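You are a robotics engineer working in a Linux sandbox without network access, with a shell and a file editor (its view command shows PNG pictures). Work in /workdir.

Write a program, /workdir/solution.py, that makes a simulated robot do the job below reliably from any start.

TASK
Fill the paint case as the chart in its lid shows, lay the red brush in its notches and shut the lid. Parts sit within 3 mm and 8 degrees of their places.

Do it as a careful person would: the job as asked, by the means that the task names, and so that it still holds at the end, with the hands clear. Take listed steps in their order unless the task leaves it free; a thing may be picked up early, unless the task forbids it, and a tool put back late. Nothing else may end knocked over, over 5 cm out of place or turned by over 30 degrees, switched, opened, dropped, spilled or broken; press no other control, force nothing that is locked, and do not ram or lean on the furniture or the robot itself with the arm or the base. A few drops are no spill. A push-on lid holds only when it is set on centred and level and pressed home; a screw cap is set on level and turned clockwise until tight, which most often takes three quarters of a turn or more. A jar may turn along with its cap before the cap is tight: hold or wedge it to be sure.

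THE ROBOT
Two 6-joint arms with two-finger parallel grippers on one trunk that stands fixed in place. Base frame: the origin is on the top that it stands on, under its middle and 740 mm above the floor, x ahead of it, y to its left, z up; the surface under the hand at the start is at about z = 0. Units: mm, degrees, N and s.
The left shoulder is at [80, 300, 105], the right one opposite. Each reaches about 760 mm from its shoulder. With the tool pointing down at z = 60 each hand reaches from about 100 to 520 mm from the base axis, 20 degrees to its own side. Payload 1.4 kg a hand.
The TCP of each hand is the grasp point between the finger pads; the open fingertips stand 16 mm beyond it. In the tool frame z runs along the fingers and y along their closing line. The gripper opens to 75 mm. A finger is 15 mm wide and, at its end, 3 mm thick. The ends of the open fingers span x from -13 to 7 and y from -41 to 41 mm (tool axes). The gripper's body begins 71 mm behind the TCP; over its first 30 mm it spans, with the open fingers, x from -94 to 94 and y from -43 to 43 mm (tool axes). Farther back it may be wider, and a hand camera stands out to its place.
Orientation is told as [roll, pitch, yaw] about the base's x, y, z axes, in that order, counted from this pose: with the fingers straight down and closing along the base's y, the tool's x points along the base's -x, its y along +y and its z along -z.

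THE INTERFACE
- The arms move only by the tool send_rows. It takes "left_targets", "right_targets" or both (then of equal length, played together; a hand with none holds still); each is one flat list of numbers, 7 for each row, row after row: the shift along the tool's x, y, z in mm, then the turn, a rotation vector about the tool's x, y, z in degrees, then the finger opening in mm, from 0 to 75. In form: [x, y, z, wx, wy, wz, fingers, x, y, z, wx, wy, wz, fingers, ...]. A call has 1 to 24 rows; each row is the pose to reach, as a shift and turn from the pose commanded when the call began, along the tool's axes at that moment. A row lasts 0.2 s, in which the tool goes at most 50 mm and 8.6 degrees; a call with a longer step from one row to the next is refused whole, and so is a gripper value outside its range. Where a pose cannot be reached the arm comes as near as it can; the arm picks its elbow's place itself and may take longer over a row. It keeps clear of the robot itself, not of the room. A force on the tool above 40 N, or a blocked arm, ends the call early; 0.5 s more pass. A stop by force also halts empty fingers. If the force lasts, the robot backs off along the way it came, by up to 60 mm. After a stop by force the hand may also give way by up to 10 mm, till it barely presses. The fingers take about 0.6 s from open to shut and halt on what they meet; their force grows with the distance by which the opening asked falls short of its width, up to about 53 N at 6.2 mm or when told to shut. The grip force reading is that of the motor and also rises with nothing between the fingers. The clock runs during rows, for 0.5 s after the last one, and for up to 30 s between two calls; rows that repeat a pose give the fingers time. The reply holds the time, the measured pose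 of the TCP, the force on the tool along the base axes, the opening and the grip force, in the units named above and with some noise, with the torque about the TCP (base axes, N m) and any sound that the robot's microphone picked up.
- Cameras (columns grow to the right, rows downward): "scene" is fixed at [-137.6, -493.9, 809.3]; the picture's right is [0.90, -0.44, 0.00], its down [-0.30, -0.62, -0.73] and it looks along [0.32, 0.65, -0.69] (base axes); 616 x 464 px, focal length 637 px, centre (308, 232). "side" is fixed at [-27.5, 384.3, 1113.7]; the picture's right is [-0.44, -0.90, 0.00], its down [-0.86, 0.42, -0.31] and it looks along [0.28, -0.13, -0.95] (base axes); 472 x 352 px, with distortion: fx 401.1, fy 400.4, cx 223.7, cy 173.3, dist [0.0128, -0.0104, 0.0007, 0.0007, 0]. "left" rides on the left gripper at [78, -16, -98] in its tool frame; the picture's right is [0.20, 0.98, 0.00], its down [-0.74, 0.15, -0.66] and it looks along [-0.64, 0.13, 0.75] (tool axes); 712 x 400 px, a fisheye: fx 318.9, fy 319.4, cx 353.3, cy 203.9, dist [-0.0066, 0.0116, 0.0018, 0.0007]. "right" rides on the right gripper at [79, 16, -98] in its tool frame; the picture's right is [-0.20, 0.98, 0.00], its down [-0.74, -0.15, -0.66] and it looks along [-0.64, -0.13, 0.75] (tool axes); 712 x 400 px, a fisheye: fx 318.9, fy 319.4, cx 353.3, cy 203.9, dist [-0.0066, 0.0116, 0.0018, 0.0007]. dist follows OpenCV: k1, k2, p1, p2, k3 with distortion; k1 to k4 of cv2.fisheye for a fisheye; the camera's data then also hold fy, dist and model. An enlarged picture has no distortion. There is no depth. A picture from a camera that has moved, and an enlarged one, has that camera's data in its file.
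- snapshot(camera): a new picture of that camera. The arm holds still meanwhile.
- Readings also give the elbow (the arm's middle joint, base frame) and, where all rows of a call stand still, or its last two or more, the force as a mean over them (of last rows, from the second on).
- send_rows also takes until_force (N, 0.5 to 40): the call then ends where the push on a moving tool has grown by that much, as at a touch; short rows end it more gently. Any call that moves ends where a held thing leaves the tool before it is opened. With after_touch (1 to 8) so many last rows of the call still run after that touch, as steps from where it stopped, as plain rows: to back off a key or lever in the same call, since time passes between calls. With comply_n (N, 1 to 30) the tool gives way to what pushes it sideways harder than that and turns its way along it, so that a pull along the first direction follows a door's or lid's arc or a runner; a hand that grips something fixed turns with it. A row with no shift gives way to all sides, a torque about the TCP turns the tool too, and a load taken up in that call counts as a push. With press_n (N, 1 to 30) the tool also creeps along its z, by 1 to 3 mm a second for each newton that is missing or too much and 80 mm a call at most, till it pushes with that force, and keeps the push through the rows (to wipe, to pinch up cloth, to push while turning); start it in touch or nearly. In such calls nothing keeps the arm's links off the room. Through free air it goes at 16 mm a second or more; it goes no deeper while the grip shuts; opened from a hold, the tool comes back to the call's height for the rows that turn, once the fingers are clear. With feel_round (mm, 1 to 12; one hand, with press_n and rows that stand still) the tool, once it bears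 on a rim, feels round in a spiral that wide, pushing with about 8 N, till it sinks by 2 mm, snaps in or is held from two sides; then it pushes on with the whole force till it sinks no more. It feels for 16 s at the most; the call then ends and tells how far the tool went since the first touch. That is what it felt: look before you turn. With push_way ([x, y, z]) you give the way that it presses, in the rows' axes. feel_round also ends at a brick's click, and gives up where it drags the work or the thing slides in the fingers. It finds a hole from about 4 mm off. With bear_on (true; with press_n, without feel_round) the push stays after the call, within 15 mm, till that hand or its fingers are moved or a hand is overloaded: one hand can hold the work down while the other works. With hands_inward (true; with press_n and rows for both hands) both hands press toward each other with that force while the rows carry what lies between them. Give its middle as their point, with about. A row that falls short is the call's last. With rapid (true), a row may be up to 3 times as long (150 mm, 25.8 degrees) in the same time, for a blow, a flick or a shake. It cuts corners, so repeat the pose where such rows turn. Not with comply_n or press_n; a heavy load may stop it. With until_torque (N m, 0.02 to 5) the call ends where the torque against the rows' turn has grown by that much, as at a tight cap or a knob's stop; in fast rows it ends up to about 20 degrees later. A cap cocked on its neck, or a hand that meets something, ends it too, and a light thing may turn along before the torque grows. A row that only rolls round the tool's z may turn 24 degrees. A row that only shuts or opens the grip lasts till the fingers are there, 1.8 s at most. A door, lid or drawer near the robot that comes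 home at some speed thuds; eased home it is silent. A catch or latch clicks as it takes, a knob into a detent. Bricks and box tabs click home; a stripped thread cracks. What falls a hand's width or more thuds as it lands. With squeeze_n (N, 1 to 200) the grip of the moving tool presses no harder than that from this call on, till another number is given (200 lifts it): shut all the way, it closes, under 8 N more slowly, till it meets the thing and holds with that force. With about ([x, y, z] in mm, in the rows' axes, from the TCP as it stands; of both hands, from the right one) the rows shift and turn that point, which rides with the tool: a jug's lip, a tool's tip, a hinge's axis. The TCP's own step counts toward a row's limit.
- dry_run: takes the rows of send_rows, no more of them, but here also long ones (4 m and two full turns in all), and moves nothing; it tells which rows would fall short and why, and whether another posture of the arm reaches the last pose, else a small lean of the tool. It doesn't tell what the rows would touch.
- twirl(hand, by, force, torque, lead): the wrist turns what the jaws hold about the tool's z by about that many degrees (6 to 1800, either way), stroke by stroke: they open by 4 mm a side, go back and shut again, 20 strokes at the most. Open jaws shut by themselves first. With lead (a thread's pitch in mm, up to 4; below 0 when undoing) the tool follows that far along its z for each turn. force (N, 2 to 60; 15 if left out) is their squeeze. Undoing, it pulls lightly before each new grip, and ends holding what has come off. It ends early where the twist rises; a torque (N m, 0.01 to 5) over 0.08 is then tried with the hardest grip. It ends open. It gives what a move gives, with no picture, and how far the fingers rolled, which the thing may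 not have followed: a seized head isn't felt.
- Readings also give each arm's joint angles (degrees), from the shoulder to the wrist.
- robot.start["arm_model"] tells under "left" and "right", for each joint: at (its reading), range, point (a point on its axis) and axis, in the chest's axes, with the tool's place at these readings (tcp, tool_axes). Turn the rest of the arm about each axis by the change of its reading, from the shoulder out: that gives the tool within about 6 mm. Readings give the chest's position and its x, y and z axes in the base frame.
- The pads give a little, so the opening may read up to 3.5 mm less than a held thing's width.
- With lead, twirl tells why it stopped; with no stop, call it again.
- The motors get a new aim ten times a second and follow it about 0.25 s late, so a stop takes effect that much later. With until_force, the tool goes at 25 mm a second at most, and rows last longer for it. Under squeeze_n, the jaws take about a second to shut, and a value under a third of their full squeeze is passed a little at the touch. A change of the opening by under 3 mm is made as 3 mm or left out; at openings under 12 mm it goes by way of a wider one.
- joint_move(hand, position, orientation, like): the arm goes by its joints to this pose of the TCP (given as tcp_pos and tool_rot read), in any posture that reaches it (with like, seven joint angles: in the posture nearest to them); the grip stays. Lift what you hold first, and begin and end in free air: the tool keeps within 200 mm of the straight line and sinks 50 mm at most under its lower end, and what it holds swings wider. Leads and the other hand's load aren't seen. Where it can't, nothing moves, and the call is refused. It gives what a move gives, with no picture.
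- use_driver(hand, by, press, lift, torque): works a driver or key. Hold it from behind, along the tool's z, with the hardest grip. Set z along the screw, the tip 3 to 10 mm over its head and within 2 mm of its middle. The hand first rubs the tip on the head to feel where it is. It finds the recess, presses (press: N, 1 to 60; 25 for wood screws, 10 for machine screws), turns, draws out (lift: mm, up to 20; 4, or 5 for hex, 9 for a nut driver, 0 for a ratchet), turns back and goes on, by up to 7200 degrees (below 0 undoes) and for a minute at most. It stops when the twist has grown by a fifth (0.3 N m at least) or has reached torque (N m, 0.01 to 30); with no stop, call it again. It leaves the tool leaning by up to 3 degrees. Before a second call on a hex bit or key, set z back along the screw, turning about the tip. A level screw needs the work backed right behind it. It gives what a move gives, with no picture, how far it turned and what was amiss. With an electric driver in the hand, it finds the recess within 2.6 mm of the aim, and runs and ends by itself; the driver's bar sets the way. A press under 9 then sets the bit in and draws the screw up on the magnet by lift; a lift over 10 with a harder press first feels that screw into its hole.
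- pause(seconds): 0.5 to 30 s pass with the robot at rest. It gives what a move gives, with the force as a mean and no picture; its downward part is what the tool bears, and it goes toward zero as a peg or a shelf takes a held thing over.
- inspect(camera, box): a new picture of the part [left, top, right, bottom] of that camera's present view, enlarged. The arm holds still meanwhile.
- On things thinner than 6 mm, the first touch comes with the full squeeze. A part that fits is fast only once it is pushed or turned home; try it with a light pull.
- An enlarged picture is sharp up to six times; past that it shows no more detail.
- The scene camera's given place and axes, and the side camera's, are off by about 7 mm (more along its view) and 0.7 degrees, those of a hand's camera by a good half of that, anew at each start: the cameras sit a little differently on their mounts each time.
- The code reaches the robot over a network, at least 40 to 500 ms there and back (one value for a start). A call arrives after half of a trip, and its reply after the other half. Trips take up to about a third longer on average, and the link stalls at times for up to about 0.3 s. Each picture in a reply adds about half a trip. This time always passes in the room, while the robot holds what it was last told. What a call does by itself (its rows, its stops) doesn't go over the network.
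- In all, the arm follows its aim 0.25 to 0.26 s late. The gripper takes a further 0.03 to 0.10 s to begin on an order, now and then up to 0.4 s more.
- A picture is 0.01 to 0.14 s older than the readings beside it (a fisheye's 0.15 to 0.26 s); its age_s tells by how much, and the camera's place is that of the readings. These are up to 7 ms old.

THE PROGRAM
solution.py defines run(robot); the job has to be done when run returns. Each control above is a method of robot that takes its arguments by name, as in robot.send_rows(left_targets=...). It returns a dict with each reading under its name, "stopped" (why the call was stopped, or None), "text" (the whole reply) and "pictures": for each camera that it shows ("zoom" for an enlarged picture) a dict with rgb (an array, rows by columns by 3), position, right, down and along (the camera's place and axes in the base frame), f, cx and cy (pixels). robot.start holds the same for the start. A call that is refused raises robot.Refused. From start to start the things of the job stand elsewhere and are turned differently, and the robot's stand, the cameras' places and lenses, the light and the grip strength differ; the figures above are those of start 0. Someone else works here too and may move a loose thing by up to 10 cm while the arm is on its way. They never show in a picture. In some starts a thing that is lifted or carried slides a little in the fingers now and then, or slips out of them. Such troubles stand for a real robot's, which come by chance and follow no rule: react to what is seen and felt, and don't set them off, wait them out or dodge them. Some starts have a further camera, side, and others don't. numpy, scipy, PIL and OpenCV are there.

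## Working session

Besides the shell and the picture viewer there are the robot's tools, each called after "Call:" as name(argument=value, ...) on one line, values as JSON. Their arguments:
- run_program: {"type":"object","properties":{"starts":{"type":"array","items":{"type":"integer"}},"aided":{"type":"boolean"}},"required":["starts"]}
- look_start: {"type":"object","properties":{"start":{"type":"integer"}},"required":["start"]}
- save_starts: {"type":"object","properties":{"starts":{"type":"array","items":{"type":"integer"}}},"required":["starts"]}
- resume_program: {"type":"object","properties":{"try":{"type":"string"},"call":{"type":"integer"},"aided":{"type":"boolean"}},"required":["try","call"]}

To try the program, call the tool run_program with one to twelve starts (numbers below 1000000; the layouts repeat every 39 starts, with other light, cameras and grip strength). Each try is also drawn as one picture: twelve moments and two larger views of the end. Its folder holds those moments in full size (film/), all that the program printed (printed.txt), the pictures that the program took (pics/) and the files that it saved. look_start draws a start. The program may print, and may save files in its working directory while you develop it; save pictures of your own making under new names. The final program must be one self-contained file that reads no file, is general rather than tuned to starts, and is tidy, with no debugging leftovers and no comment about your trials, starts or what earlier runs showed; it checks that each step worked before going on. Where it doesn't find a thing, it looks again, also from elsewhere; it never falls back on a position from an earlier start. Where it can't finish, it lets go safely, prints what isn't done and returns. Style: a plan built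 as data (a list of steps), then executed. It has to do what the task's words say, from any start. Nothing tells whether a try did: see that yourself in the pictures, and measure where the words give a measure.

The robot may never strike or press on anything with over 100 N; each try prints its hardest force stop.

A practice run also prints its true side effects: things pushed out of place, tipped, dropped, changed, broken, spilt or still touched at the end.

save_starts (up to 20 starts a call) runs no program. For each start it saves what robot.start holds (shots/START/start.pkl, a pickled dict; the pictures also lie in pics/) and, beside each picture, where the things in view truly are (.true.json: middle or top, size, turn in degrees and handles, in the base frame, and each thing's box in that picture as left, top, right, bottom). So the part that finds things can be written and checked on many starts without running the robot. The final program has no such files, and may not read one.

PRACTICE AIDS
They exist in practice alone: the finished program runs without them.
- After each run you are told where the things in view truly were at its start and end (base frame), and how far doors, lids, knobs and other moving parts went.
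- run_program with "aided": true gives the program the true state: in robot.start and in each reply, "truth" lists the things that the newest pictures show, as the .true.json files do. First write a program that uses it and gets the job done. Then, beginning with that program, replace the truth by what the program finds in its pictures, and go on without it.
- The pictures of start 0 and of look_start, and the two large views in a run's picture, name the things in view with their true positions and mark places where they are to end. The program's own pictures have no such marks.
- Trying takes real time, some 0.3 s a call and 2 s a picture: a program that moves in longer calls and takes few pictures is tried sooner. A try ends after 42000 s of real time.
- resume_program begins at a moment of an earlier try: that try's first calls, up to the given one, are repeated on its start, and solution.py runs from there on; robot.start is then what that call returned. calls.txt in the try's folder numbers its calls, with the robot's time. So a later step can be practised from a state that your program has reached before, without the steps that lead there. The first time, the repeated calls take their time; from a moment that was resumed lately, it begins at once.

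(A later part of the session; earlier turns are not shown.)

```bash
cd /workdir; cat src/10_geometry.py | sed -n 1,335p
```

```text
import itertools
from contextlib import suppress
from dataclasses import dataclass, field
from functools import cache, cached_property, partial

import cv2
import numpy as np
from scipy import ndimage
from scipy.optimize import least_squares, linear_sum_assignment
from scipy.spatial.transform import Rotation

# ---------------------------------------------------------------------------
# Frames
# ---------------------------------------------------------------------------

TOOL_DOWN = np.diag([-1.0, 1.0, -1.0])


def rot(axis, degrees):
    """Rotation matrices about a base axis (0, 1, 2); degrees may be an array."""
    a = np.radians(np.asarray(degrees, float))
    i, j = (axis + 1) % 3, (axis + 2) % 3
    m = np.zeros(a.shape + (3, 3))
    m[..., axis, axis] = 1
    m[..., i, i] = m[..., j, j] = np.cos(a)
    m[..., j, i] = np.sin(a)
    m[..., i, j] = -np.sin(a)
    return m


def frame(r=np.eye(3), p=(0, 0, 0)):
    r, p = np.asarray(r, float), np.asarray(p, float)
    t = np.zeros(np.broadcast_shapes(r.shape[:-2], p.shape[:-1]) + (4, 4))
    t[..., :3, :3], t[..., :3, 3], t[..., 3, 3] = r, p, 1
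    return t


def shift(x=0.0, y=0.0, z=0.0):
    return frame(p=(x, y, z))


def flat(x, y, yaw, z=0.0):
    return frame(rot(2, yaw), (x, y, z))


def inv(t):
    r = np.swapaxes(t[..., :3, :3], -1, -2)
    return frame(r, -(r @ t[..., :3, 3:])[..., 0])


def apply(t, points):
    return np.asarray(points, float) @ np.swapaxes(t[..., :3, :3], -1, -2) + (
        t[:3, 3] if t.ndim == 2 else t[..., None, :3, 3])


def to_vector(t):
    """Shift (mm) and rotation vector (degrees) of a frame."""
    return np.concatenate([t[..., :3, 3], Rotation.from_matrix(t[..., :3, :3]).as_rotvec(degrees=True)], -1)


def from_vector(v):
    v = np.asarray(v, float)
    return frame(Rotation.from_rotvec(v[..., 3:], degrees=True).as_matrix(), v[..., :3])


def between(a, b, fractions):
    return a @ from_vector(np.outer(fractions, to_vector(inv(a) @ b)))


def yaw_of(t):
    return np.degrees(np.arctan2(t[..., 1, 0], t[..., 0, 0]))


def tilt_of(t):
    return np.degrees(np.arccos(np.clip(t[..., 2, 2], -1, 1)))


def level(t, z=0.0):
    return flat(t[0, 3], t[1, 3], yaw_of(t), z)


def wrap(degrees, period=360.0):
    return (degrees + period / 2) % period - period / 2


def norm(v):
    return np.linalg.norm(v, axis=-1)


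def unit(v):
    return v / np.maximum(norm(v), 1e-9)[..., None]


def line(a, b, step):
    a, b = np.asarray(a, float), np.asarray(b, float)
    return np.linspace(a, b, max(2, int(np.ceil(norm(b - a) / step)) + 1))


def loop(half_x, half_y, z, step):
    """Points round a rectangle."""
    corners = np.array([(-half_x, -half_y, z), (half_x, -half_y, z), (half_x, half_y, z), (-half_x, half_y, z)])
    sides = [line(a, b, step) for a, b in zip(corners, np.roll(corners, -1, 0))]
    return np.vstack([(side[1:] + side[:-1]) / 2 for side in sides])


def grid(*axes):
    return np.stack(np.meshgrid(*axes, indexing="ij"), -1).reshape(-1, len(axes)).astype(float)


# ---------------------------------------------------------------------------
# The things of the job (mm). The case's x runs along its hinge, its y toward it.
# ---------------------------------------------------------------------------

PAN = np.array([24.0, 36.0, 15.0])
CASE_HALF = (122.0, 80.0)
TRAY_Z, FLOOR_Z = 11.0, 6.0
TRAY = (115.0, -40.0, 73.0)
WELL_HALF = (12.5, 18.5)
PAINT_HALF, PAINT_Z, PAN_ROUND = (10.66, 16.66), (14.05, 14.5), 0.9
WELLS = [(35.0 * (column - 2.5), y) for y in (42.0, -14.0) for column in range(6)]
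NOTCH_X, NOTCH_Y, NOTCH_TOP = 40.0, -57.0, 18.0
HINGE = (0.0, 82.0, 12.0)
LID_LENGTH, LID_INNER, LID_OUTER, LID_OPEN = 163.0, -1.0, 18.0, 112.0
SWATCHES = np.array([(35.0 * (column - 2.5), y, 13.5) for y in (-106.0, -51.0) for column in range(6)])
BRUSH_HALF, BRUSH_RADIUS, BRUSH_END, FERRULE = 78.0, 4.5, 8.0, (30.0, 60.0)
REST_Z, LAID_Z = 18.0, 15.0
BRUSH_GOALS = shift(0, NOTCH_Y, LAID_Z)[None]
SEATS = np.array([shift(x, y, FLOOR_Z) for x, y in WELLS])


PAN_MIDDLE = PAN * (0, 0, 0.5)
STANCES = np.array([shift(z=height / 2) @ frame(rot(axis, turn)) @ shift(*-PAN_MIDDLE) for axis, turn, height in (
    (0, 0, PAN[2]), (1, 180, PAN[2]), (1, 90, PAN[0]), (1, -90, PAN[0]), (0, 90, PAN[1]), (0, -90, PAN[1]))])
UPRIGHT, UPSIDE_DOWN, ON_ITS_SIDE = range(3)


def stance_of(pan):
    return int(np.argmax(STANCES[:, 2, :3] @ pan[2, :3]))


def well_goals(well):
    """A pan may sit in its well either way round."""
    return SEATS[well] @ frame(rot(2, (0, 180)))


def lid_frame(case, angle):
    """Origin on the hinge; shut, the lid lies along -y and above z = 0."""
    return case @ frame(rot(0, -angle), HINGE)


# ---------------------------------------------------------------------------
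# The arms
# ---------------------------------------------------------------------------

SIDE = {"left": 1.0, "right": -1.0}
UPPER_ARM, FOREARM, WRIST_LINK = 264.0, (245.0, 60.0), 74.0
WRIST_IN_TOOL = np.array([-44.0, 0.0, -166.3])
FLANGE = np.array([[0.0, 0.0, 1.0], [0.0, 1.0, 0.0], [-1.0, 0.0, 0.0]])
JOINT_LOW = np.array([-140.0, -80.0, 14.0, -88.0, -88.0, -118.0])
JOINT_HIGH = np.array([140.0, 118.0, 175.0, 88.0, 88.0, 118.0])
TIP_Z, TIP_FRONT, TIP_BACK = 16.0, 6.5, -4.5


def arm_base(side):
    return np.array([60.0, 300.0 * SIDE[side], 105.0])


def joints_of(side, tool):
    """Joint angles (swing, shoulder, elbow, wrist pitch, wrist yaw, roll) for tool frames."""
    r = tool[..., :3, :3]
    w = tool[..., :3, 3] + r @ WRIST_IN_TOOL - arm_base(side)
    swing = np.degrees(np.arctan2(w[..., 1], w[..., 0]))
    m = rot(2, -swing) @ r @ FLANGE.T
    yaw = np.degrees(np.arcsin(np.clip(m[..., 1, 0], -1, 1)))
    pitch = np.degrees(np.arctan2(-m[..., 2, 0], m[..., 0, 0]))
    m = rot(2, -yaw) @ rot(1, -pitch) @ m
    roll = np.degrees(np.arctan2(m[..., 2, 1], m[..., 1, 1]))
    out = np.hypot(w[..., 0], w[..., 1]) - 20 - WRIST_LINK * np.cos(np.radians(pitch))
    up = w[..., 2] + WRIST_LINK * np.sin(np.radians(pitch))
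    span = np.hypot(out, up)
    cosine = (UPPER_ARM ** 2 + span ** 2 - np.hypot(*FOREARM) ** 2) / (2 * UPPER_ARM * span)
    shoulder = np.arctan2(out, up) - np.arccos(np.clip(cosine, -1, 1))
    fore = np.degrees(np.arctan2(UPPER_ARM * np.cos(shoulder) - up, out - UPPER_ARM * np.sin(shoulder))
                      + np.arctan2(FOREARM[1], FOREARM[0]))
    shoulder = np.degrees(shoulder)
    elbow = fore - shoulder + 90 - 300 * np.maximum(cosine - 1, 0)
    return np.stack([swing, shoulder, elbow, pitch - fore, yaw, roll], -1)


def links_of(side, q):
    """Frames of the upper arm, the forearm, the wrist and the tool."""
    upper = frame(rot(2, q[..., 0]), arm_base(side)) @ frame(rot(1, q[..., 1]), (20, 0, 0))
    fore = upper @ frame(rot(1, q[..., 2] - 90), (0, 0, UPPER_ARM))
    wrist = fore @ frame(rot(1, q[..., 3]), (FOREARM[0], 0, FOREARM[1]))
    tool = wrist @ frame(rot(2, q[..., 4]) @ rot(0, q[..., 5]) @ FLANGE, (WRIST_LINK, 0, 0))
    return upper, fore, wrist, tool @ shift(*-WRIST_IN_TOOL)


def joint_room(q):
    return np.minimum(q - JOINT_LOW, JOINT_HIGH - q).min(-1)


def balls(points, radius):
    points = np.asarray(points, float).reshape(-1, 3)
    return np.column_stack([points, np.full(len(points), float(radius))])


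LINK_BALLS = (
    balls(line((0, 0, 90), (0, 0, UPPER_ARM), 45), 44),
    np.vstack([balls((0, 0, 40), 50), balls(line((50, 0, 60), (200, 0, 60), 40), 38),
               balls((FOREARM[0], 0, FOREARM[1]), 50)]),
    np.vstack([balls([(45, 0, 0), (74, 0, 0)], 40), balls([(72, 0, 50), (72, 0, 78)], 43)]),
)
# A finger's sections: z, its front and back x, and its thickness there.
FINGER = np.array([(15.5, 6.8, -5, 2.2), (6, 7, -12.5, 4), (-4, 7, -20.5, 6), (-15, 7.5, -30, 8.5), (-27, 11, -50, 14),
                   (-37, 13, -72, 18), (-45, 14, -96, 22), (-58, 15, -96, 26), (-70, 15, -96, 26)], float)
FINGER_POINTS = np.vstack([line((front, y, z), (back, y, z), 6 if z > 0 else 22)
                           for z, front, back, thick in FINGER for y in ((0, thick) if z > -20 else (thick,))])


def hand_balls(side, opening):
    fingers = [(FINGER_POINTS + (0, opening / 2, 0)) * (1, s, 1) for s in (1, -1)]
    camera = np.array([86.0, -17.0 * SIDE[side], -106.0])
    return np.vstack([
        balls(fingers, 0),
        balls(grid((-82, -44, -6), (-32, 0, 32), (-68,)), 15),
        balls((-84, 0, -88), 20),
        balls(line((-44, 0, -85), (-44, 0, -160), 25), 32),
        balls(line((0, camera[1] / 3, -108), camera, 18), 9),
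        balls(camera, 21),
    ])


def arm_balls(side, q, opening, load=None):
    """Centres and radii of balls that enclose the arm; load is more balls in the tool frame."""
    hand = hand_balls(side, opening)
    parts = LINK_BALLS + (hand if load is None else np.vstack([hand, load]),)
    centres = [apply(t, part[:, :3]) for t, part in zip(links_of(side, q), parts)]
    return np.concatenate(centres, -2), np.concatenate([part[:, 3] for part in parts])


# ---------------------------------------------------------------------------
# Obstacles
# ---------------------------------------------------------------------------

@dataclass
class Box:
    pose: np.ndarray
    half: np.ndarray
    pad: float = 0.0

    @property
    def top(self):
        return self.pose[2, 3] + np.abs(self.pose[2, :3]) @ self.half + self.pad

    def distance(self, points):
        d = np.abs(apply(inv(self.pose), points)) - self.half
        return norm(np.maximum(d, 0)) + np.minimum(d.max(-1), 0) - self.pad

    def blocks(self, points, eye):
        """Whether the box stands between the points and the eye."""
        start, end = apply(inv(self.pose), points), apply(inv(self.pose), eye)
        way = np.where(np.abs(end - start) < 1e-9, 1e-9, end - start)
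        reach = (self.half + self.pad) * np.sign(way)
        enters, leaves = ((-reach - start) / way).max(-1), ((reach - start) / way).min(-1)
        return (enters < leaves) & (leaves > 0) & (enters < 1)

    def corners(self):
        return apply(self.pose, grid(*[(-1, 1)] * 3) * (self.half + self.pad))


@dataclass
class Rod:
    a: np.ndarray
    b: np.ndarray
    radius: float

    @property
    def top(self):
        return max(self.a[2], self.b[2]) + self.radius

    def distance(self, points):
        axis = np.subtract(self.b, self.a)
        along = np.clip((points - self.a) @ axis / (axis @ axis), 0, 1)
        return norm(points - self.a - along[..., None] * axis) - self.radius


def block(pose, low, high, pad=0.0):
    low, high = np.array(low, float), np.array(high, float)
    return Box(pose @ shift(*(low + high) / 2), (high - low) / 2, pad)


def in_sight(points, eye, boxes):
    seen = np.ones(np.shape(points)[:-1], bool)
    for box in boxes:
        seen = seen & ~box.blocks(points, eye)
    return seen


def pan_block(pose, pad=0.0):
    return block(pose, PAN * (-0.5, -0.5, 0), PAN * (0.5, 0.5, 1), pad)


def case_blocks(case):
    (x, y), (side, front, back) = CASE_HALF, TRAY
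    return [block(case, (-x, front, 0), (x, y, TRAY_Z)), block(case, (-x, -y, 0), (x, front, FLOOR_Z)),
            block(case, (-x, -y, 0), (x, -back, TRAY_Z)),
            block(case, (-x, -y, 0), (-side, y, TRAY_Z)), block(case, (side, -y, 0), (x, y, TRAY_Z))]


def notch_blocks(case):
    return [block(case, (x - 4, -73, 0), (x + 4, -40, NOTCH_TOP)) for x in (-NOTCH_X, NOTCH_X)]


def lid_blocks(case, angle):
    lid = lid_frame(case, angle)
    return [block(lid, (-CASE_HALF[0], -LID_LENGTH, LID_INNER), (CASE_HALF[0], 0, LID_OUTER)),
            block(lid, (-19, -LID_LENGTH - 13, 8), (19, -LID_LENGTH, LID_OUTER + 1))]


def brush_block(pose, pad=0.0):
    return Box(pose, np.array([BRUSH_HALF, BRUSH_RADIUS, BRUSH_RADIUS]), pad)


def rest_blocks(rest):
    return [block(rest, (-45, -20, 0), (45, 20, 5))] + [block(rest, (x - 5, -20, 0), (x + 5, 20, 20)) for x in (-40, 40)]


POSTS = [Rod((0, 0, -20), (0, 0, 8), 52), Rod((0, 0, 30), (0, 0, 70), 38), Rod((0, 0, 90), (-190, 0, 635), 20),
         Rod((60, 300, 0), (70, 300, 105), 46), Rod((60, -300, 0), (70, -300, 105), 46)]
FOOT_PLATES = [block(flat(60, y, 0), (-40, -102, 0), (40, 102, 6)) for y in (-300, 300)]
# The arms refuse to bring a hand nearer to their stands than this.
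TRUNK = POSTS[:3] + [stand for y in (-300, 300) for stand in (
    block(flat(60, y, 0), (-23, -97, 0), (23, 97, 46), 18), Rod((60, y, 95), (60, y, 105), 70),
    Rod((60, y, 0), (60, y, 165), 50))]
```

```bash
cd /workdir; cat src/50_arm.py; cat dev/harness.py; cat dev/exp_drop.py; cat dev/t26.py
```

```text
# ---------------------------------------------------------------------------
# Driving one arm
# ---------------------------------------------------------------------------

class Setback(Exception):
    """A step did not go as planned; it may be tried again after a fresh look."""


class Moved(Setback):
    """Something is not where it was, and the plan for it has to be made anew."""

    def __init__(self, what):
        super().__init__(f"{what} was not where it had been")


class Blocked(Setback):
    """No clear way was found."""


class Awkward(Setback):
    """A part is held in a way that does not serve, and has to be put down and taken anew."""


RIGHT_MOUNT = from_vector([78.5, 16.2, -97.8, -29.5, -36.28, 96.85])
MOUNT = {"right": RIGHT_MOUNT, "left": np.diag([1, -1, 1, 1.0]) @ RIGHT_MOUNT @ np.diag([-1, 1, 1, 1.0])}
OPEN = 75.0


def finger_hulls(opening):
    """Convex pieces of the gripper, in the tool frame."""
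    hulls = [np.array([(x, s * (opening / 2 + y), z) for z, front, back, thick in pair
                       for x in (front, back) for y in (0, thick)])
             for s in (1, -1) for pair in zip(FINGER, FINGER[1:])]
    return hulls + [grid((-96, 15), (-62, 62), (-56, -75))]


def offset_by(side, tools, offsets):
    return links_of(side, joints_of(side, tools) + offsets)[3]


class Reckoning:
    """A Kalman filter for both arms' joint offsets and for the case's x, y and yaw, which tie the two together."""

    SLOTS = {"left": slice(0, 6), "right": slice(6, 12)}
    SPREAD = np.r_[np.tile((2.0, 1.3, 1.3, 2.3, 2.0, 2.0), 2), 0, 0, 0]
    DRIFT, UNKNOWN = np.r_[np.zeros(12), 0.7, 0.7, 0.2], np.r_[np.zeros(12), 300, 300, 60]
    NOISE = np.array([1.8, 1.8, 0.7, 0.25, 0.25, 0.3])

    def __init__(self):
        self.state, self.covariance = np.zeros(15), np.diag(self.SPREAD ** 2 + self.UNKNOWN ** 2)
        self.sighted = set()

    @property
    def case(self):
        return flat(*self.state[12:])

    def learn(self, side, read, in_tool, fit_covariance, is_case):
        """Take in a thing that lies flat on the table, as a hand at the reading saw it."""
        slot, rows = self.SLOTS[side], slice(0, 6) if is_case else slice(2, 5)
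        seen = offset_by(side, read, self.state[slot]) @ in_tool

        def faults(state):
            meant = frame(rot(2, state[..., 14]), state[..., 12:] * (1, 1, 0)) if is_case else level(seen)
            return to_vector(inv(meant) @ offset_by(side, read, state[..., slot]) @ in_tool)[..., rows]

        def update(state, covariance, limit):
            fault = faults(state)
            slopes = (faults(state + 0.1 * np.eye(15)) - fault).T / 0.1
            spread = slopes @ covariance @ slopes.T + (9 * fit_covariance + np.diag(self.NOISE ** 2))[rows, rows]
            if fault @ np.linalg.solve(spread, fault) > limit:
                return False
            gain = covariance @ slopes.T @ np.linalg.inv(spread)
            self.state, self.covariance = state - gain @ fault, covariance - gain @ slopes @ covariance
            return True

        wander = self.DRIFT.copy()
        wander[slot] = 0.05 * self.SPREAD[slot]
        covariance = self.covariance + np.diag(wander ** 2)
        if not is_case:
            update(self.state, covariance, 60)
        elif not (self.sighted and update(self.state, covariance, 30)):
            # The case has been moved, perhaps a while ago, so what it has taught is doubted again.
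            self.sighted.clear()
            update(np.r_[self.state[:12], seen[:2, 3], yaw_of(seen)],
                   covariance + np.diag((0.3 * self.SPREAD) ** 2 + self.UNKNOWN ** 2), 60)
        self.sighted |= {side} if is_case else set()


class Arm:
    """Poses given to and taken from an arm are true ones: the readings, corrected by learned joint offsets."""

    def __init__(self, robot, side, reckoning):
        self.robot, self.side, self.reckoning = robot, side, reckoning
        self.gain, self.mount, self.mount_known = np.ones(3, np.float32), MOUNT[side], False
        self.take_readings(robot.start)
        self.sent, self.opening = self.read, min(self.width, OPEN)
        self.load, self.at_lid, self.spoilt = None, None, []
        self.lens = self.adopt(robot.start["pictures"][side])

    def take_readings(self, reply):
        roll, pitch, yaw = reply[self.side + "_tool_rot"]
        self.read = frame(rot(2, yaw) @ rot(1, pitch) @ rot(0, roll) @ TOOL_DOWN, reply[self.side + "_tcp_pos"])
        self.width = reply[self.side + "_width"]

    @property
    def offsets(self):
        return self.reckoning.state[Reckoning.SLOTS[self.side]]

    @property
    def tool(self):
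        return offset_by(self.side, self.read, self.offsets)

    @property
    def aim(self):
        return offset_by(self.side, self.sent, self.offsets)

    def shadow(self):
        """The strip of table under the arm."""
        base = arm_base(self.side)
        x, y = self.tool[:2, 3] - base[:2]
        return block(flat(*base[:2], np.degrees(np.arctan2(y, x))), (-90, -70, 0), (np.hypot(x, y), 70, 1))

    def hide_load(self, picture, pad):
        picture.hide(apply(inv(self.mount), self.load.part.block(self.load.held, pad).corners()), 1)

    def load_balls(self):
        return None if self.load is None else self.load.balls()

    def balls(self, tool=None):
        return arm_balls(self.side, joints_of(self.side, self.tool if tool is None else tool), self.width,
                         self.load_balls())

    def move(self, tools=None, opening=None, pace=1.0, rest=1, **options):
        """Pass through the tool frames; pace 1 is 10 mm or 2 degrees a row. opening may be given for each frame."""
        opening = np.clip(self.opening if opening is None else opening, 0, OPEN)
        rows, openings = [self.sent], np.atleast_1d(opening)
        if tools is not None:
            corners = np.concatenate([[self.sent], offset_by(self.side, np.reshape(tools, (-1, 4, 4)), -self.offsets)])
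            legs = to_vector(inv(corners[:-1]) @ corners[1:])
            times = np.r_[0, np.cumsum(np.maximum(norm(legs[:, :3]) / 10, norm(legs[:, 3:]) / 2) / pace + 1e-6)]
            places = np.interp(np.linspace(0, times[-1], int(times[-1]) + 2)[1:], times, np.arange(len(times)))
            leg = np.minimum(places.astype(int), len(legs) - 1)
            rows = list(corners[leg] @ from_vector(legs[leg] * (places - leg)[:, None]))
            openings = np.interp(places, np.arange(1, len(times)), np.broadcast_to(opening, len(legs)))
        self.play(rows + rows[-1:] * rest, np.r_[openings, [openings[-1]] * rest], **options)

    def play(self, rows, openings, **options):
        """Send poses, in the arm's own reckoning, one to a row."""
        for first in range(0, len(rows), 24):
            part, self.opening = np.array(rows[first:first + 24]), openings[first:first + 24][-1]
            targets = np.column_stack([to_vector(inv(self.sent) @ part), openings[first:first + 24]])
            reply = self.robot.send_rows(**{self.side + "_targets": targets.ravel().tolist()}, **options)
            self.take_readings(reply)
            astray = norm(self.read[:3, 3] - part[-1, :3, 3]) > 25
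            self.sent = self.read if reply["stopped"] or astray else part[-1]
            if reply["stopped"] or astray:
                raise Setback(reply["stopped"] or f"the {self.side} arm fell short of its aim")
            if self.load and self.width < self.load.width - 4:
                raise Setback(f"the {self.load.part.NAME} left the {self.side} hand")

    def settle(self, tool, way=(0, 0, -6.0)):
        """Arrive along the way with every joint turning, so that play and friction are taken up alike each time."""
        end = joints_of(self.side, tool)
        lead = joints_of(self.side, shift(*np.negative(way)) @ tool) - end
        lead = np.where(np.abs(lead) < 0.02, 1, np.sign(lead)) * np.maximum(np.abs(lead), (0.8, 0.6, 0.6, 1.1, 1.1, 1.1))
        start = links_of(self.side, end + lead)[3]
        count = int(max(norm(start[:3, 3] - self.aim[:3, 3]) / 15, norm(to_vector(inv(self.aim) @ start)[3:]) / 4)) + 1
        tools = [*between(self.aim, start, np.arange(1, count + 1) / count),
                 *links_of(self.side, end + np.outer((1, 0.65, 0.3, 0, 0), lead))[3]]
        self.play(list(offset_by(self.side, np.array(tools), -self.offsets)), np.full(len(tools), self.opening))

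    def follow(self, tools, openings, stride):
        """Go along tool frames, so many at a time, making up for how far the arm has sagged or trailed so far."""
        for first in range(0, len(tools), stride):
            lag = np.clip(self.aim[:3, 3] - self.tool[:3, 3], -12, 12)
            self.move(shift(*lag) @ np.array(tools[first:first + stride]), openings[first:first + stride], pace=0.7)

    def lower(self, point, height, up):
        """Sink, by the readings, till a point in the tool's frame is down at a height along up."""
        for _ in range(3):
            left = apply(self.tool, point) @ up - height
            if left < 0.7:
                break
            self.move(shift(*-min(left, 8.0) * up) @ self.aim, pace=0.3)

    def look(self, at=None, half_width=200):
        """An enlarged picture from the hand's camera round a point, with the fingers marked as hidden."""
        self.lens.pose = self.tool @ self.mount
        middle = self.lens.centre if at is None else self.lens.pixels(np.array([at]))[0]
        half = np.minimum(half_width, self.lens.size / 2)
        middle = np.clip(middle, half, self.lens.size - half)
        box = np.round(np.r_[middle - half, middle + half]).astype(int).tolist()
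        return self.adopt(self.robot.inspect(camera=self.side, box=box)["pictures"]["zoom"])

    def glance(self):
        return self.adopt(self.robot.snapshot(camera=self.side)["pictures"][self.side])

    def adopt(self, data):
        picture = Picture(data, self.gain)
        self.gain = picture.gain
        if not self.mount_known:
            self.find_mount(picture)
        self.place(picture)
        for hull in finger_hulls(self.width):
            picture.hide(apply(inv(self.mount), hull), picture.focal[0] * (0.002 if self.mount_known else 0.04))
        return picture

    def place(self, picture):
        """Give a picture the camera's present pose, and how far that may be off."""
        picture.pose, slot = self.tool @ self.mount, Reckoning.SLOTS[self.side]
        nudged = offset_by(self.side, self.read, self.offsets + 0.1 * np.eye(6)) @ self.mount
        slopes = to_vector(inv(picture.pose) @ nudged).T / 0.1
        spread = np.sqrt(np.diag(slopes @ self.reckoning.covariance[slot, slot] @ slopes.T))
        picture.slack, picture.skew = 0.6 * norm(spread[:3]), np.radians(0.8 + 0.35 * norm(spread[3:]))

    def find_mount(self, picture):
        """Find where the camera really sits on the hand from how it sees the open fingers."""
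        if self.width < 55:
            return
        picture.pose = MOUNT[self.side]
        reaches = np.array((14, 9, 6, 4, 3, 2, 2)) * max(1, picture.focal[0] / 450)
        fits = [fit_edges(picture, shift(*picture.pose[:3, :3] @ seed), lambda eye: finger_edges(self.width), reaches,
                          (4, 4, 4, 0.4, 0.4, 0.4), HERE) for seed in grid((-3, 3), (0,), (-5, 5))]
        best = max(fits, key=lambda fit: fit.found)
        if best.share > 0.78 and best.shown > 60:
            self.mount, self.mount_known = inv(best.pose) @ picture.pose, True

    def learn(self, picture, fit, is_case):
        """Refine the joint offsets from a thing that lies flat on the table; moves picture and fit along."""
        in_tool = inv(self.tool) @ fit.pose
        self.reckoning.learn(self.side, self.read, in_tool, fit.covariance, is_case)
        self.place(picture)
        fit.pose = self.tool @ in_tool


# ---- development harness (not part of the solution) ----
import pickle, time, traceback, sys
np.set_printoptions(precision=1, suppress=True, linewidth=200)
class Proxy:
    def __init__(s, robot):
        s._r = robot; s.Refused = robot.Refused; s.log = []; s.npic = 0; s.t0 = time.time(); s.clock = 0; s.inside = 0
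        s.start = robot.start
        if 'left' not in s.start.get('pictures', {}):
            s.start = dict(robot.send_rows(left_targets=[0, 0, 0, 0, 0, 0, 75] * 5, right_targets=[0, 0, 0, 0, 0, 0, 75] * 5)); pics = {}
            for c in ('scene', 'side', 'left', 'right'):
                with suppress(robot.Refused): pics.update(robot.snapshot(camera=c)['pictures'])
            s.start['pictures'] = pics
        s._note('start', {}, s.start)
    def _note(s, name, kw, r):
        s.log.append((name, kw, {k: ({c: {a: b for a, b in p.items() if a != 'rgb'} for c, p in v.items()} if k == 'pictures' else v) for k, v in r.items() if k != 'text' or r.get('stopped')}))
        s.npic += bool(r.get('pictures')); s.clock = r.get('clock', s.clock)
        if r.get('truth') and r.get('pictures'): s.now = r['truth']
        if r.get('stopped'): dbg('STOP', name, r['stopped'][:200])
        for l in r.get('text', '').split('\n'):
            if 'sound' in l or 'heard' in l: dbg('SOUND', l[:150])
    def __getattr__(s, name):
        def call(**kw):
            t = time.time(); r = getattr(s._r, name)(**kw); s.inside += time.time() - t; s._note(name, kw, r); return r
        return call
PX = None; DBG = []; DEPTH = [0]
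def dbg(*a):
    DBG.append('[%d p%d t%d] ' % ((len(PX.log) - 1, PX.npic - 1, PX.clock) if PX else (0, 0, 0)) + ' ' * DEPTH[0] + ' '.join(str(x) for x in a))
    if globals().get('LIVE'): print(DBG[-1])
def wrapm(cls, name, after):
    f = getattr(cls, name) if not isinstance(cls, dict) else cls[name]
    def g(*a, **k):
        r = f(*a, **k); after(r, *a, **k); return r
    if isinstance(cls, dict): cls[name] = g
    else: setattr(cls, name, g)
def short(x):
    if isinstance(x, np.ndarray) and x.shape == (4, 4): return '(%.0f %.0f %.0f y%.0f t%.0f)' % (*x[:3, 3], yaw_of(x), min(tilt_of(x), 180 - tilt_of(x)))
    if isinstance(x, Arm): return x.side
    if isinstance(x, (Pan, Brush)): return x.NAME + short(x.pose)
    if isinstance(x, Move): return 'Move(%.1f %s w%.0f %s ->%s)' % (x.rating, x.arm.side, x.grip.width, short(x.grip.tool), short(x.goal))
    if isinstance(x, Fork): return 'Fork(%s)' % ' '.join(short(v) for v in vars(x).values())
    if isinstance(x, Step): return x.name
    if isinstance(x, (int, str, bool)) or x is None: return str(x)
    if isinstance(x, float): return '%.1f' % x
    if isinstance(x, (list, tuple)): return '[%s%s]' % (' '.join(short(v) for v in x[:2]), ' +%d' % (len(x) - 2) if len(x) > 2 else '')
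    return ''
def trace(cls, name):
    if name not in (cls if isinstance(cls, dict) else vars(cls)): return
    f = getattr(cls, name) if not isinstance(cls, dict) else cls[name]
    def g(*a, **k):
        dbg(name, *filter(None, [short(v) for v in (*a, *k.values())])); DEPTH[0] += 1; t = time.process_time(); n = len(DBG)
        try:
            r = f(*a, **k)
            note = ('= ' + short(r) if r is not None else '') + (' (%.0fs cpu)' % (time.process_time() - t) if time.process_time() - t > 3 and len(DBG) == n else '')
            if len(DBG) == n: DBG[-1] += ' ' + note
            elif r is not None and short(r): dbg(note)
            return r
        except Exception as e:
            if not getattr(e, 'told', 0): dbg('!!', type(e).__name__, e); e.told = 1
            raise
        finally: DEPTH[0] -= 1
    if isinstance(cls, dict): cls[name] = g
    else: setattr(cls, name, g)
def terr(pose, name):
    T = [t for t in getattr(PX, 'now', []) if t['name'] == name]
    if pose is None or not T: return None
    t = min(T, key=lambda t: norm(pose[:2, 3] - t['centre'][:2]))
    return int(norm(pose[:2, 3] - t['centre'][:2])), int(round(wrap(yaw_of(pose) - t['yaw'], 180 if name == 'paint pan' else 360)))
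def _took(r, sc, picture, arm=None):
    dbg('pic', arm.side if arm else 'fixed', 'case', None if r is None else ('%.2f' % r.share, terr(r.pose, 'paint case')), 'pans', len(sc.pans), 'as', len(sc.assignment()), 'chart', sum(map(bool, sc.swatches)), 'brush', terr(sc.brush.pose, 'watercolour brush') if sc.brush is not None else '-', arm.offsets if arm else '')
wrapm(Scene, 'take_in', _took)
for _n in ('attempt pick set_down put_aside seat_pan confirm_seat confirm_brush lay_in_notches move_aside clear_behind_lid best_hold look_round ease_lid_down take_lid turn_lid leave_lid_open steady let_go ' + globals().get('MORE', '')).split(): trace(globals(), _n)
for _n in 'view look_again scan_fixed travel'.split(): trace(Rig, _n)
wrapm(Rig, '__init__', lambda r, rig, robot: globals().__setitem__('RIG', rig))
_run = run
def run(robot):
    global PX
    PX = Proxy(robot)
    try: _run(PX)
    except Exception: traceback.print_exc(file=sys.stdout); dbg(traceback.format_exc())
    finally:
        print('calls', len(PX.log), 'pics', PX.npic, 'clock', PX.clock, 'real %.0f' % (time.time() - PX.t0), 'robot %.0f' % PX.inside)
        if not globals().get('LIVE'):
            pickle.dump(PX.log, open('log.pkl', 'wb')); open('dbg.txt', 'w').write('\n'.join(DBG) + '\n')

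FILLED = 7
SHOTS = []
def drop_test(rig):
    scene = rig.scene; rng = np.random.default_rng(5)
    used = []
    for n in range(11):
        pans = [p for p in scene.assignment().values() if p not in used and not any(norm(p.pose[:2, 3] - s['at'][:2]) < 60 for s in SHOTS)]
        rated = [(r[0][0], arm, r[0][1], p) for p in pans for arm, _, r in ways_to_pick(rig, p) if r]
        if not rated: break
        _, arm, grip, pan = max(rated, key=lambda t: t[0] + rng.uniform(0, 6)); used.append(pan)
        try:
            pick(rig, pan, Move(0, arm, grip, HERE))
            colour = pan.colour
            in_case = FILLED > 0 or n % 3 == 2
            for _ in range(3000):
                at = apply(scene.case, np.r_[rng.uniform((-100, -60), (100, 45)), 0]) if in_case else free_spots(rig, pan, arm.tool[:3, 3], 10)[rng.integers(10)][:3, 3] if _ % 100 == 0 or in_case else at
                c = rig.space(arm, OPEN).coordinates(shift(*at) @ frame(TOOL_DOWN))
                c[2:] = rng.uniform((55, -100, -65, -35), (150, 100, 35, 35))
                tool = rig.space(arm, OPEN).tools(c)
                if tilt_of(tool @ arm.load.held) > (10 if in_case else 45) and rig.space(arm, OPEN).gaps(tool)[0] > 14 and joint_room(joints_of(arm.side, tool)) > 6: break
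            rig.travel(arm, tool)
            dbg('DROP', short(arm.tool @ arm.load.held), colour)
            arm.load = None; scene.lose(pan, tool); arm.move(opening=70, rest=4)
            places = at + grid(np.linspace(-60, 60, 5), np.linspace(-60, 60, 5), (15,))
            for heading in rng.uniform(0, 360) + np.array([0, 120, 240]):
                if rig.view(places, np.ones(len(places)), rot(2, heading) @ (0.8, 0, 0.6), sides=[arm.side]):
                    p = arm.look(at, 150)
                    SHOTS.append(dict(n=n, k=len(PX.log) - 1, at=at, colour=colour, pose=p.pose, tool=arm.tool, mount=arm.mount, width=arm.width, gain=p.gain, case=scene.case, filled=list(scene.filled)))
        except Setback as e:
            dbg('!!', e); steady(rig, arm)
            if arm.load: set_down(rig, arm)
        pickle.dump(SHOTS, open('shots.pkl', 'wb'))
def prefill(rig):
    rig.scene.filled = {k: Pan(None, 0) for k in range(FILLED)}
PLAN = [Step('prefill', prefill)] + PLAN[:7] + [Step('drop', drop_test, tries=1)]
"""fallen-pan finder on the drop data: t26.py RUN [-d] k..."""
from lib import *
from replay import load, full, folder
run=sys.argv[1]; S=pickle.load(open(folder(run)+'/shots.pkl','rb')); L=load(run); ims=[]
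only=[int(a) for a in sys.argv[2:] if a!='-d']
for s in S:
    if only and s['k'] not in only: continue
    for k in (s['k']-1,s['k']):
        p=Picture(list(full(L[k][2])['pictures'].values())[0],s['gain']); p.pose=s['pose']
        for hull in finger_hulls(s['width']): p.hide(apply(inv(s['mount']),hull),p.focal[0]*0.002)
        case=s['case']
        def support(pt):
            x,y,_=apply(inv(case),pt)
            if norm(pt[:2]-s['at'][:2])>220 or not in_sight(pt,p.pose[:3,3],lid_blocks(case,112)) or any(norm(np.r_[x,y]-WELLS[j])<12 for j in s['filled']): return None
            return 11.0 if abs(x)<122 and abs(y)<80 else 0.0
        t=time.time(); F=find_fallen_pans(p,support,s['colour']*1.1); keep=[]
        for r,P in F:
            m=apply(P,(0,0,7.5))
            if r>.45 and all(norm(m-apply(g,(0,0,7.5)))>22 for _,g in keep): keep.append((r,P))
        T=[t_ for t_ in L[k][2].get('truth') or [] if t_['name']=='paint pan' and round(t_['centre'][2])!=14]
        out=[]
        for r,P in keep:
            m=apply(P,(0,0,7.5)); t_=min(T,key=lambda t:norm(m[:2]-(7,6)-t['centre'][:2]),default=None)
            ok=t_ is not None and norm(m[:2]-(7,6)-t_['centre'][:2])<16
            out.append('%.2f %s'%(r,'dz%d t%d/%d'%(m[2]-t_['centre'][2],tilt_of(P),t_['tilt']) if ok else 'FALSE(%d %d %d t%d)'%(*m,tilt_of(P))))
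        print(k,'%.0fs'%(time.time()-t),s['colour'].round(1),len(T),' | '.join(out))
        if '-d' in sys.argv: ims.append(draw(p,[(apply(P,pan_edges(p.eye(P))[::2,:3]),(255,0,255)) for r,P in keep]))
if ims: show(ims,3,520)
```

```bash
cd /workdir; cat src/45_table.py; grep -nE '^(def|class) |^    def ' -A1 src/30_picture.py | grep -v '^--' | cut -c1-170; cat dev/ed.py; cat dev/t23.py dev/t25.py
```

```text
# ---------------------------------------------------------------------------
# The table top
# ---------------------------------------------------------------------------

def disc(radius):
    return cv2.getStructuringElement(cv2.MORPH_ELLIPSE, (2 * int(round(radius)) + 1,) * 2)


class Table:
    """A map of where the top was seen bare. As an obstacle, it is every wide patch that was not.

    Beyond the top's outline those are walls; within it, the leaflet, which leans back from its long front edge.
    """

    STEP = 5.0
    XS, YS = np.arange(-450, 950, STEP), np.arange(-950, 950, STEP)
    CELLS = grid(XS, YS, (0,)).reshape(len(XS), len(YS), 3)
    TALL, WIDE, LEAN = 275.0, 150.0, 0.44
    top = np.inf

    def __init__(self):
        self.bare = np.zeros(self.CELLS.shape[:2], bool)
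        self.unseen = np.ones(self.bare.shape)
        self.lean = np.zeros(3)
        self.to_tall = self.to_wall = self.to_edge = np.zeros(self.bare.shape)

    def add(self, picture, blockers):
        """Note the bare table that a picture shows, and where it shows something else."""
        green = cv2.morphologyEx(np.uint8(picture.kinds[GREEN] > 0.5), cv2.MORPH_CLOSE, disc(2))
        sure = cv2.erode(green, disc(0.7 * picture.skew * picture.focal[0]))
        pixels = picture.pixels(self.CELLS)
        shown = picture.shows(pixels) & (picture.doubt(self.CELLS) < 40)
        cells, pixels = self.CELLS[shown], pixels[shown]
        bare = np.zeros(self.bare.shape, np.uint8)
        bare[shown] = picture.sample(pixels, sure)
        self.bare |= cv2.erode(bare, disc(picture.slack / self.STEP)) > 0
        plain = ramp(picture.sharpness(cells), 0.35, 0.7) * in_sight(cells, picture.pose[:3, 3], blockers)
        self.unseen[shown] *= 1 - plain * np.where(picture.sample(pixels, green) > 0, 0.98, 0.65)

    def under(self, boxes, margin):
        mask = np.zeros(self.bare.shape, np.uint8)
        for box in boxes:
            corners = (box.corners()[:, 1::-1] - (self.YS[0], self.XS[0])) / self.STEP
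            cv2.fillConvexPoly(mask, cv2.convexHull(np.round(corners).astype(np.int32)), 1)
        return cv2.dilate(mask, disc(margin / self.STEP)) > 0

    def update(self, known):
        """Work the distances out anew; known are boxes that account for what is not bare."""
        _, labels, stats, _ = cv2.connectedComponentsWithStats(np.uint8(self.bare))
        low = self.bare & (stats[labels, cv2.CC_STAT_AREA] * self.STEP ** 2 > 4000) | self.under(known, 15)
        table = cv2.fillConvexPoly(np.zeros(low.shape, np.uint8), cv2.convexHull(cv2.findNonZero(np.uint8(low))), 1)
        room = np.maximum.accumulate(table[::-1])[::-1]
        doubtful = np.uint8(~low & (room == table))
        wide = cv2.morphologyEx(doubtful, cv2.MORPH_OPEN, disc(self.WIDE / 2 / self.STEP))
        tall = doubtful & cv2.dilate(wide, disc(0.22 * self.WIDE / self.STEP))
        self.to_tall, self.to_wall, self.to_edge = self._signed(1 - tall), self._signed(room), self._signed(table)
        foot = (self.to_tall < 0) & (self.to_tall > -8) & (self.to_edge > 15) & (self.unseen < 0.6)
        self.lean = self.LEAN * self._across(self.CELLS[foot])

    def _across(self, cells):
        """The way, from the robot, across a long straight row of these cells; zero if there is none."""
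        ways = rot(2, np.arange(-58, 59, 2)) @ (1.0, 0, 0)
        counts = [np.convolve(np.histogram(cells @ way, np.arange(0, 1000, 5))[0], np.ones(3)).max() for way in ways]
        return ways[np.argmax(np.convolve(counts, np.ones(5), "same"))] * (max(counts) * self.STEP > 270)

    def _signed(self, free):
        inside, outside = (cv2.distanceTransform(mask, cv2.DIST_L2, 5) for mask in (free, 1 - free))
        return self.STEP * (inside - outside)

    def at(self, values, points):
        index = (points[..., :2] - (self.XS[0], self.YS[0])) / self.STEP + 0.5
        index = np.clip(index, 0, np.subtract(values.shape, 1)).astype(int)
        return values[index[..., 0], index[..., 1]]

    def distance(self, points):
        foot = points - self.lean * np.clip(points[..., 2:], 0, self.TALL)
        beside = np.maximum(self.at(self.to_tall, points), 0.9 * self.at(self.to_tall, foot))
        above = points[..., 2] - self.TALL
        tall = np.where((beside > 0) & (above > 0), np.hypot(beside, above), np.maximum(beside, above))
        return np.minimum(tall, self.at(self.to_wall, points))
11:def ramp(value, zero, one):
12-    return np.clip((value - zero) / (one - zero), 0, 1)
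15:def tints(rgb):
16-    """Greenness and warmth of colours: the sum and the difference of log(G/B) and log(G/R)."""
21:def table_gain(rgb, fallback):
22-    """Channel gains that give the table top its known tint, which takes the camera's colour cast out."""
31:class Picture:
32-    """An image with its lens.
37:    def __init__(self, data, gain=np.ones(3, np.float32)):
38-        self.slack, self.skew = 0.0, np.radians(1.0)
51:    def kinds(self):
52-        """For each pixel, from 0 to 1: how much it looks like each of the kinds GREEN to NOT_RED."""
61:    def project(self, points):
62-        """Pixels of points given in the camera's frame; points behind it land far outside."""
75:    def pixels(self, points):
76-        return self.project(apply(inv(self.pose), points))
78:    def rays(self, pixels):
79-        """Directions in the camera's frame."""
89:    def on_plane(self, pixels, z):
90-        d = self.rays(pixels) @ self.pose[:3, :3].T
93:    def at_height(self, pose, z):
94-        """The level frame at this height of a thing that looks as if it were at the pose."""
98:    def shows(self, pixels, border=2):
99-        inside = ((pixels >= border) & (pixels < self.size - 1 - border)).all(-1)
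103:    def sample(self, pixels, image=None):
104-        image = self.rgb if image is None else image
111:    def hide(self, points, grow=0):
112-        """Mark what a convex body covers as hidden; its points are given in the camera's frame."""
121:    def hide_balls(self, centres, radii):
122-        """Mark what balls cover as hidden; their centres are given in the base frame."""
129:    def sharpness(self, points):
130-        """Pixels to a millimetre at these points."""
133:    def doubt(self, points):
134-        """How far off (mm) a point on the table may be placed by this picture."""
138:    def eye(self, pose):
139-        """The camera's place in the frame of a thing."""
147:def marks(points, kind, gain=1.0, loss=1.0):
148-    points = np.asarray(points, float).reshape(-1, 3)
152:def likeness(picture, poses, thing, solids=()):
153-    """For each pose in the base frame: the marks' score, and the most that those in view could score."""
161:def match(picture, poses, thing, solids=(), least=0.5):
162-    """The share of the best possible score; marks out of view count as misses if less than `least` are in view."""
167:def moves(reach, step, turn, turn_step):
168-    """Level shifts and turns that fill a disc and a fan."""
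169:    def both_ways(limit, stride):
170-        return stride * np.arange(-int(limit / stride), int(limit / stride) + 1)
175:def seek(score, guess, stages, keep=1):
176-    """Search round the guess in ever finer stages of moves; the best poses, best first."""
200:def edge_points(a, b, outward, step, kind):
201-    """Rows along a straight edge, short of its ends."""
208:def outline(low, high, radius, eye, step, kind):
209-    """Edges along the silhouette of a box with rounded edges."""
224:def find_edges(picture, pose, edges, reach):
225-    """Search across the edges of a thing (pose: thing to camera). Gives pixels, normals and weights."""
251:class Fit:
252-    pose: np.ndarray
258:    def share(self):
259-        return self.found / max(self.shown, 1)
262:def fit_edges(picture, guess, edges_from, reaches, spread, prior=None):
263-    """Move a thing (base frame) till its edges lie on the picture's, held to the prior within the spread."""
"""from ed import sub; sub(old, new): replaces in whichever src file (or the given path) holds old"""
import glob
def sub(*a,count=1):
    old,new=a[-2:]
    files=[a[0]] if len(a)==3 and a[0].startswith('/') else sorted(glob.glob('/workdir/src/*.py'))
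    n=sum(open(p).read().count(old) for p in files)
    assert n==count,(n,old[:80])
    for p in files:
        s=open(p).read()
        if old in s: open(p,'w').write(s.replace(old,new))
from lib import *
import re
rows,chart=pickle.load(open('cols.pkl','rb'))
N='yel ora red pin pur blu tea gre bro gry bla whi'.split()
REF=np.array([np.median([c for n,k,s,c in chart if k==j and s>0.8],0) for j in range(12)])
print('ref'); 
for j in range(12):
    for lo,hi in((0,.5),(.5,.65),(.65,1),(1,9)):
        C=np.array([c for n,k,s,c in chart if k==j and lo<=s<hi]); g=colour_gap(C,REF[j],.15) if len(C) else np.zeros(1)
        print(N[j] if lo==0 else '', '%2d'%len(C), np.median(C,0) if len(C) else '','%.1f/%.1f'%(np.median(g),g.max()),end=' |')
    print()
print(np.round(colour_gap(REF[:,None],REF,.15),0).astype(int))
print(np.round(colour_gap(REF[:,None],REF,.28),0).astype(int))
C=[]
for f in glob.glob('/workdir/runs/0[12]*/dbg.txt'):
    for l in open(f):
        m=re.search(r'colour \[([^\]]*)\] \[([^\]]*)\] ([\d.]+)',l)
        if m and float(m[3])>3.2 and int(f.split('/')[3][:3])>=20: C.append(np.array(m[1].split(),float))
C=np.array(C); G=colour_gap(C[:,None],REF,.15)
for j in range(12):
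    s=G.argmin(1)==j; print(N[j],s.sum(),np.median(C[s],0),REF[j],np.sort(G[s],1)[:,0],np.sort(G[s],1)[:,1].min())
def reg(X,R,name):
    for ch in range(3): print(name,ch,np.polyfit(R[:,ch],X[:,ch],1),end='; ')
    print()
k=G.argmin(1); reg(np.array([np.median(C[k==j],0) for j in range(12)]),REF,'close')
for lo,hi in((0,.6),(.6,1),(1,3.2)):
    X=[[r[5] for r in rows if r[2]==j and r[3]<30 and lo<=r[4]<hi] for j in range(12)]
    reg(np.array([np.median(x,0) for x in X]),REF,'far %.1f n%d'%(lo,sum(map(len,X))))
    g=np.concatenate([colour_gap(np.array(x),REF[j]) for j,x in enumerate(X)]); e=np.concatenate([colour_gap(np.array(x),REF[j])-colour_gap(np.array(x)[:,None],REF).min(1) for j,x in enumerate(X)])
    print('  gaps',np.sort(g)[-8:],'excess',np.sort(e)[-8:])
from ctx import *
ims=[]
for k in (258,259,261):
    try: p,c=ctx('22_63',k)
    except Exception as e: print(k,e); continue
    P=min((q for q in c['pans'] if q is not None),key=lambda q:norm(q[:2,3]-c['tool'][:2,3])); print(k,P[:3,3],yaw_of(P))
    f=Pan(P,5).locate(p); pts=[(apply(P,pan_edges(p.eye(P))[:,:3]),(255,0,0))]
    if f: print(f.share,f.found,f.pose[:3,3],yaw_of(f.pose),tilt_of(f.pose)); pts+=[(apply(f.pose,pan_edges(p.eye(f.pose))[:,:3]),(0,255,255))]
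    ims.append(crop(p,P[:3,3]+(0,0,8),min(150,p.size.min()//2-1),2,pts))
show(ims,3,520)
```

```bash
cd /workdir; git status 2>/dev/null | head -3; ls -la src; grep -n "fallen" src/*.py | cut -c1-120
```

```text
total 160
drwxr-xr-x 2 agent agent  4096 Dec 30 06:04 .
drwxr-xr-x 9 agent agent  4096 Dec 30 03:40 ..
-rw-r--r-- 1 agent agent 12424 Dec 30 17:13 10_geometry.py
-rw-r--r-- 1 agent agent  6657 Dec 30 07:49 20_space.py
-rw-r--r-- 1 agent agent 14081 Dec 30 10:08 30_picture.py
-rw-r--r-- 1 agent agent  8005 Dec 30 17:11 40_models.py
-rw-r--r-- 1 agent agent  4415 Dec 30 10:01 45_table.py
-rw-r--r-- 1 agent agent 12549 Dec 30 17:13 47_find.py
-rw-r--r-- 1 agent agent 11823 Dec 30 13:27 50_arm.py
-rw-r--r-- 1 agent agent  7166 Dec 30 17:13 52_parts.py
-rw-r--r-- 1 agent agent 10036 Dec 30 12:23 55_scene.py
-rw-r--r-- 1 agent agent  7257 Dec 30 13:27 60_job.py
-rw-r--r-- 1 agent agent 19070 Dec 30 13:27 62_carry.py
-rw-r--r-- 1 agent agent  7986 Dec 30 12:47 64_lid.py
-rw-r--r-- 1 agent agent 10649 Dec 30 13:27 70_survey.py
src/47_find.py:107:def fallen_guesses(picture, support):
src/47_find.py:146:def find_fallen_pans(picture, support, colour):
src/47_find.py:149:    for guess in fallen_guesses(picture, support):
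src/55_scene.py:110:        """Forget a part that has fallen at this pose, so that it is looked for."""
```

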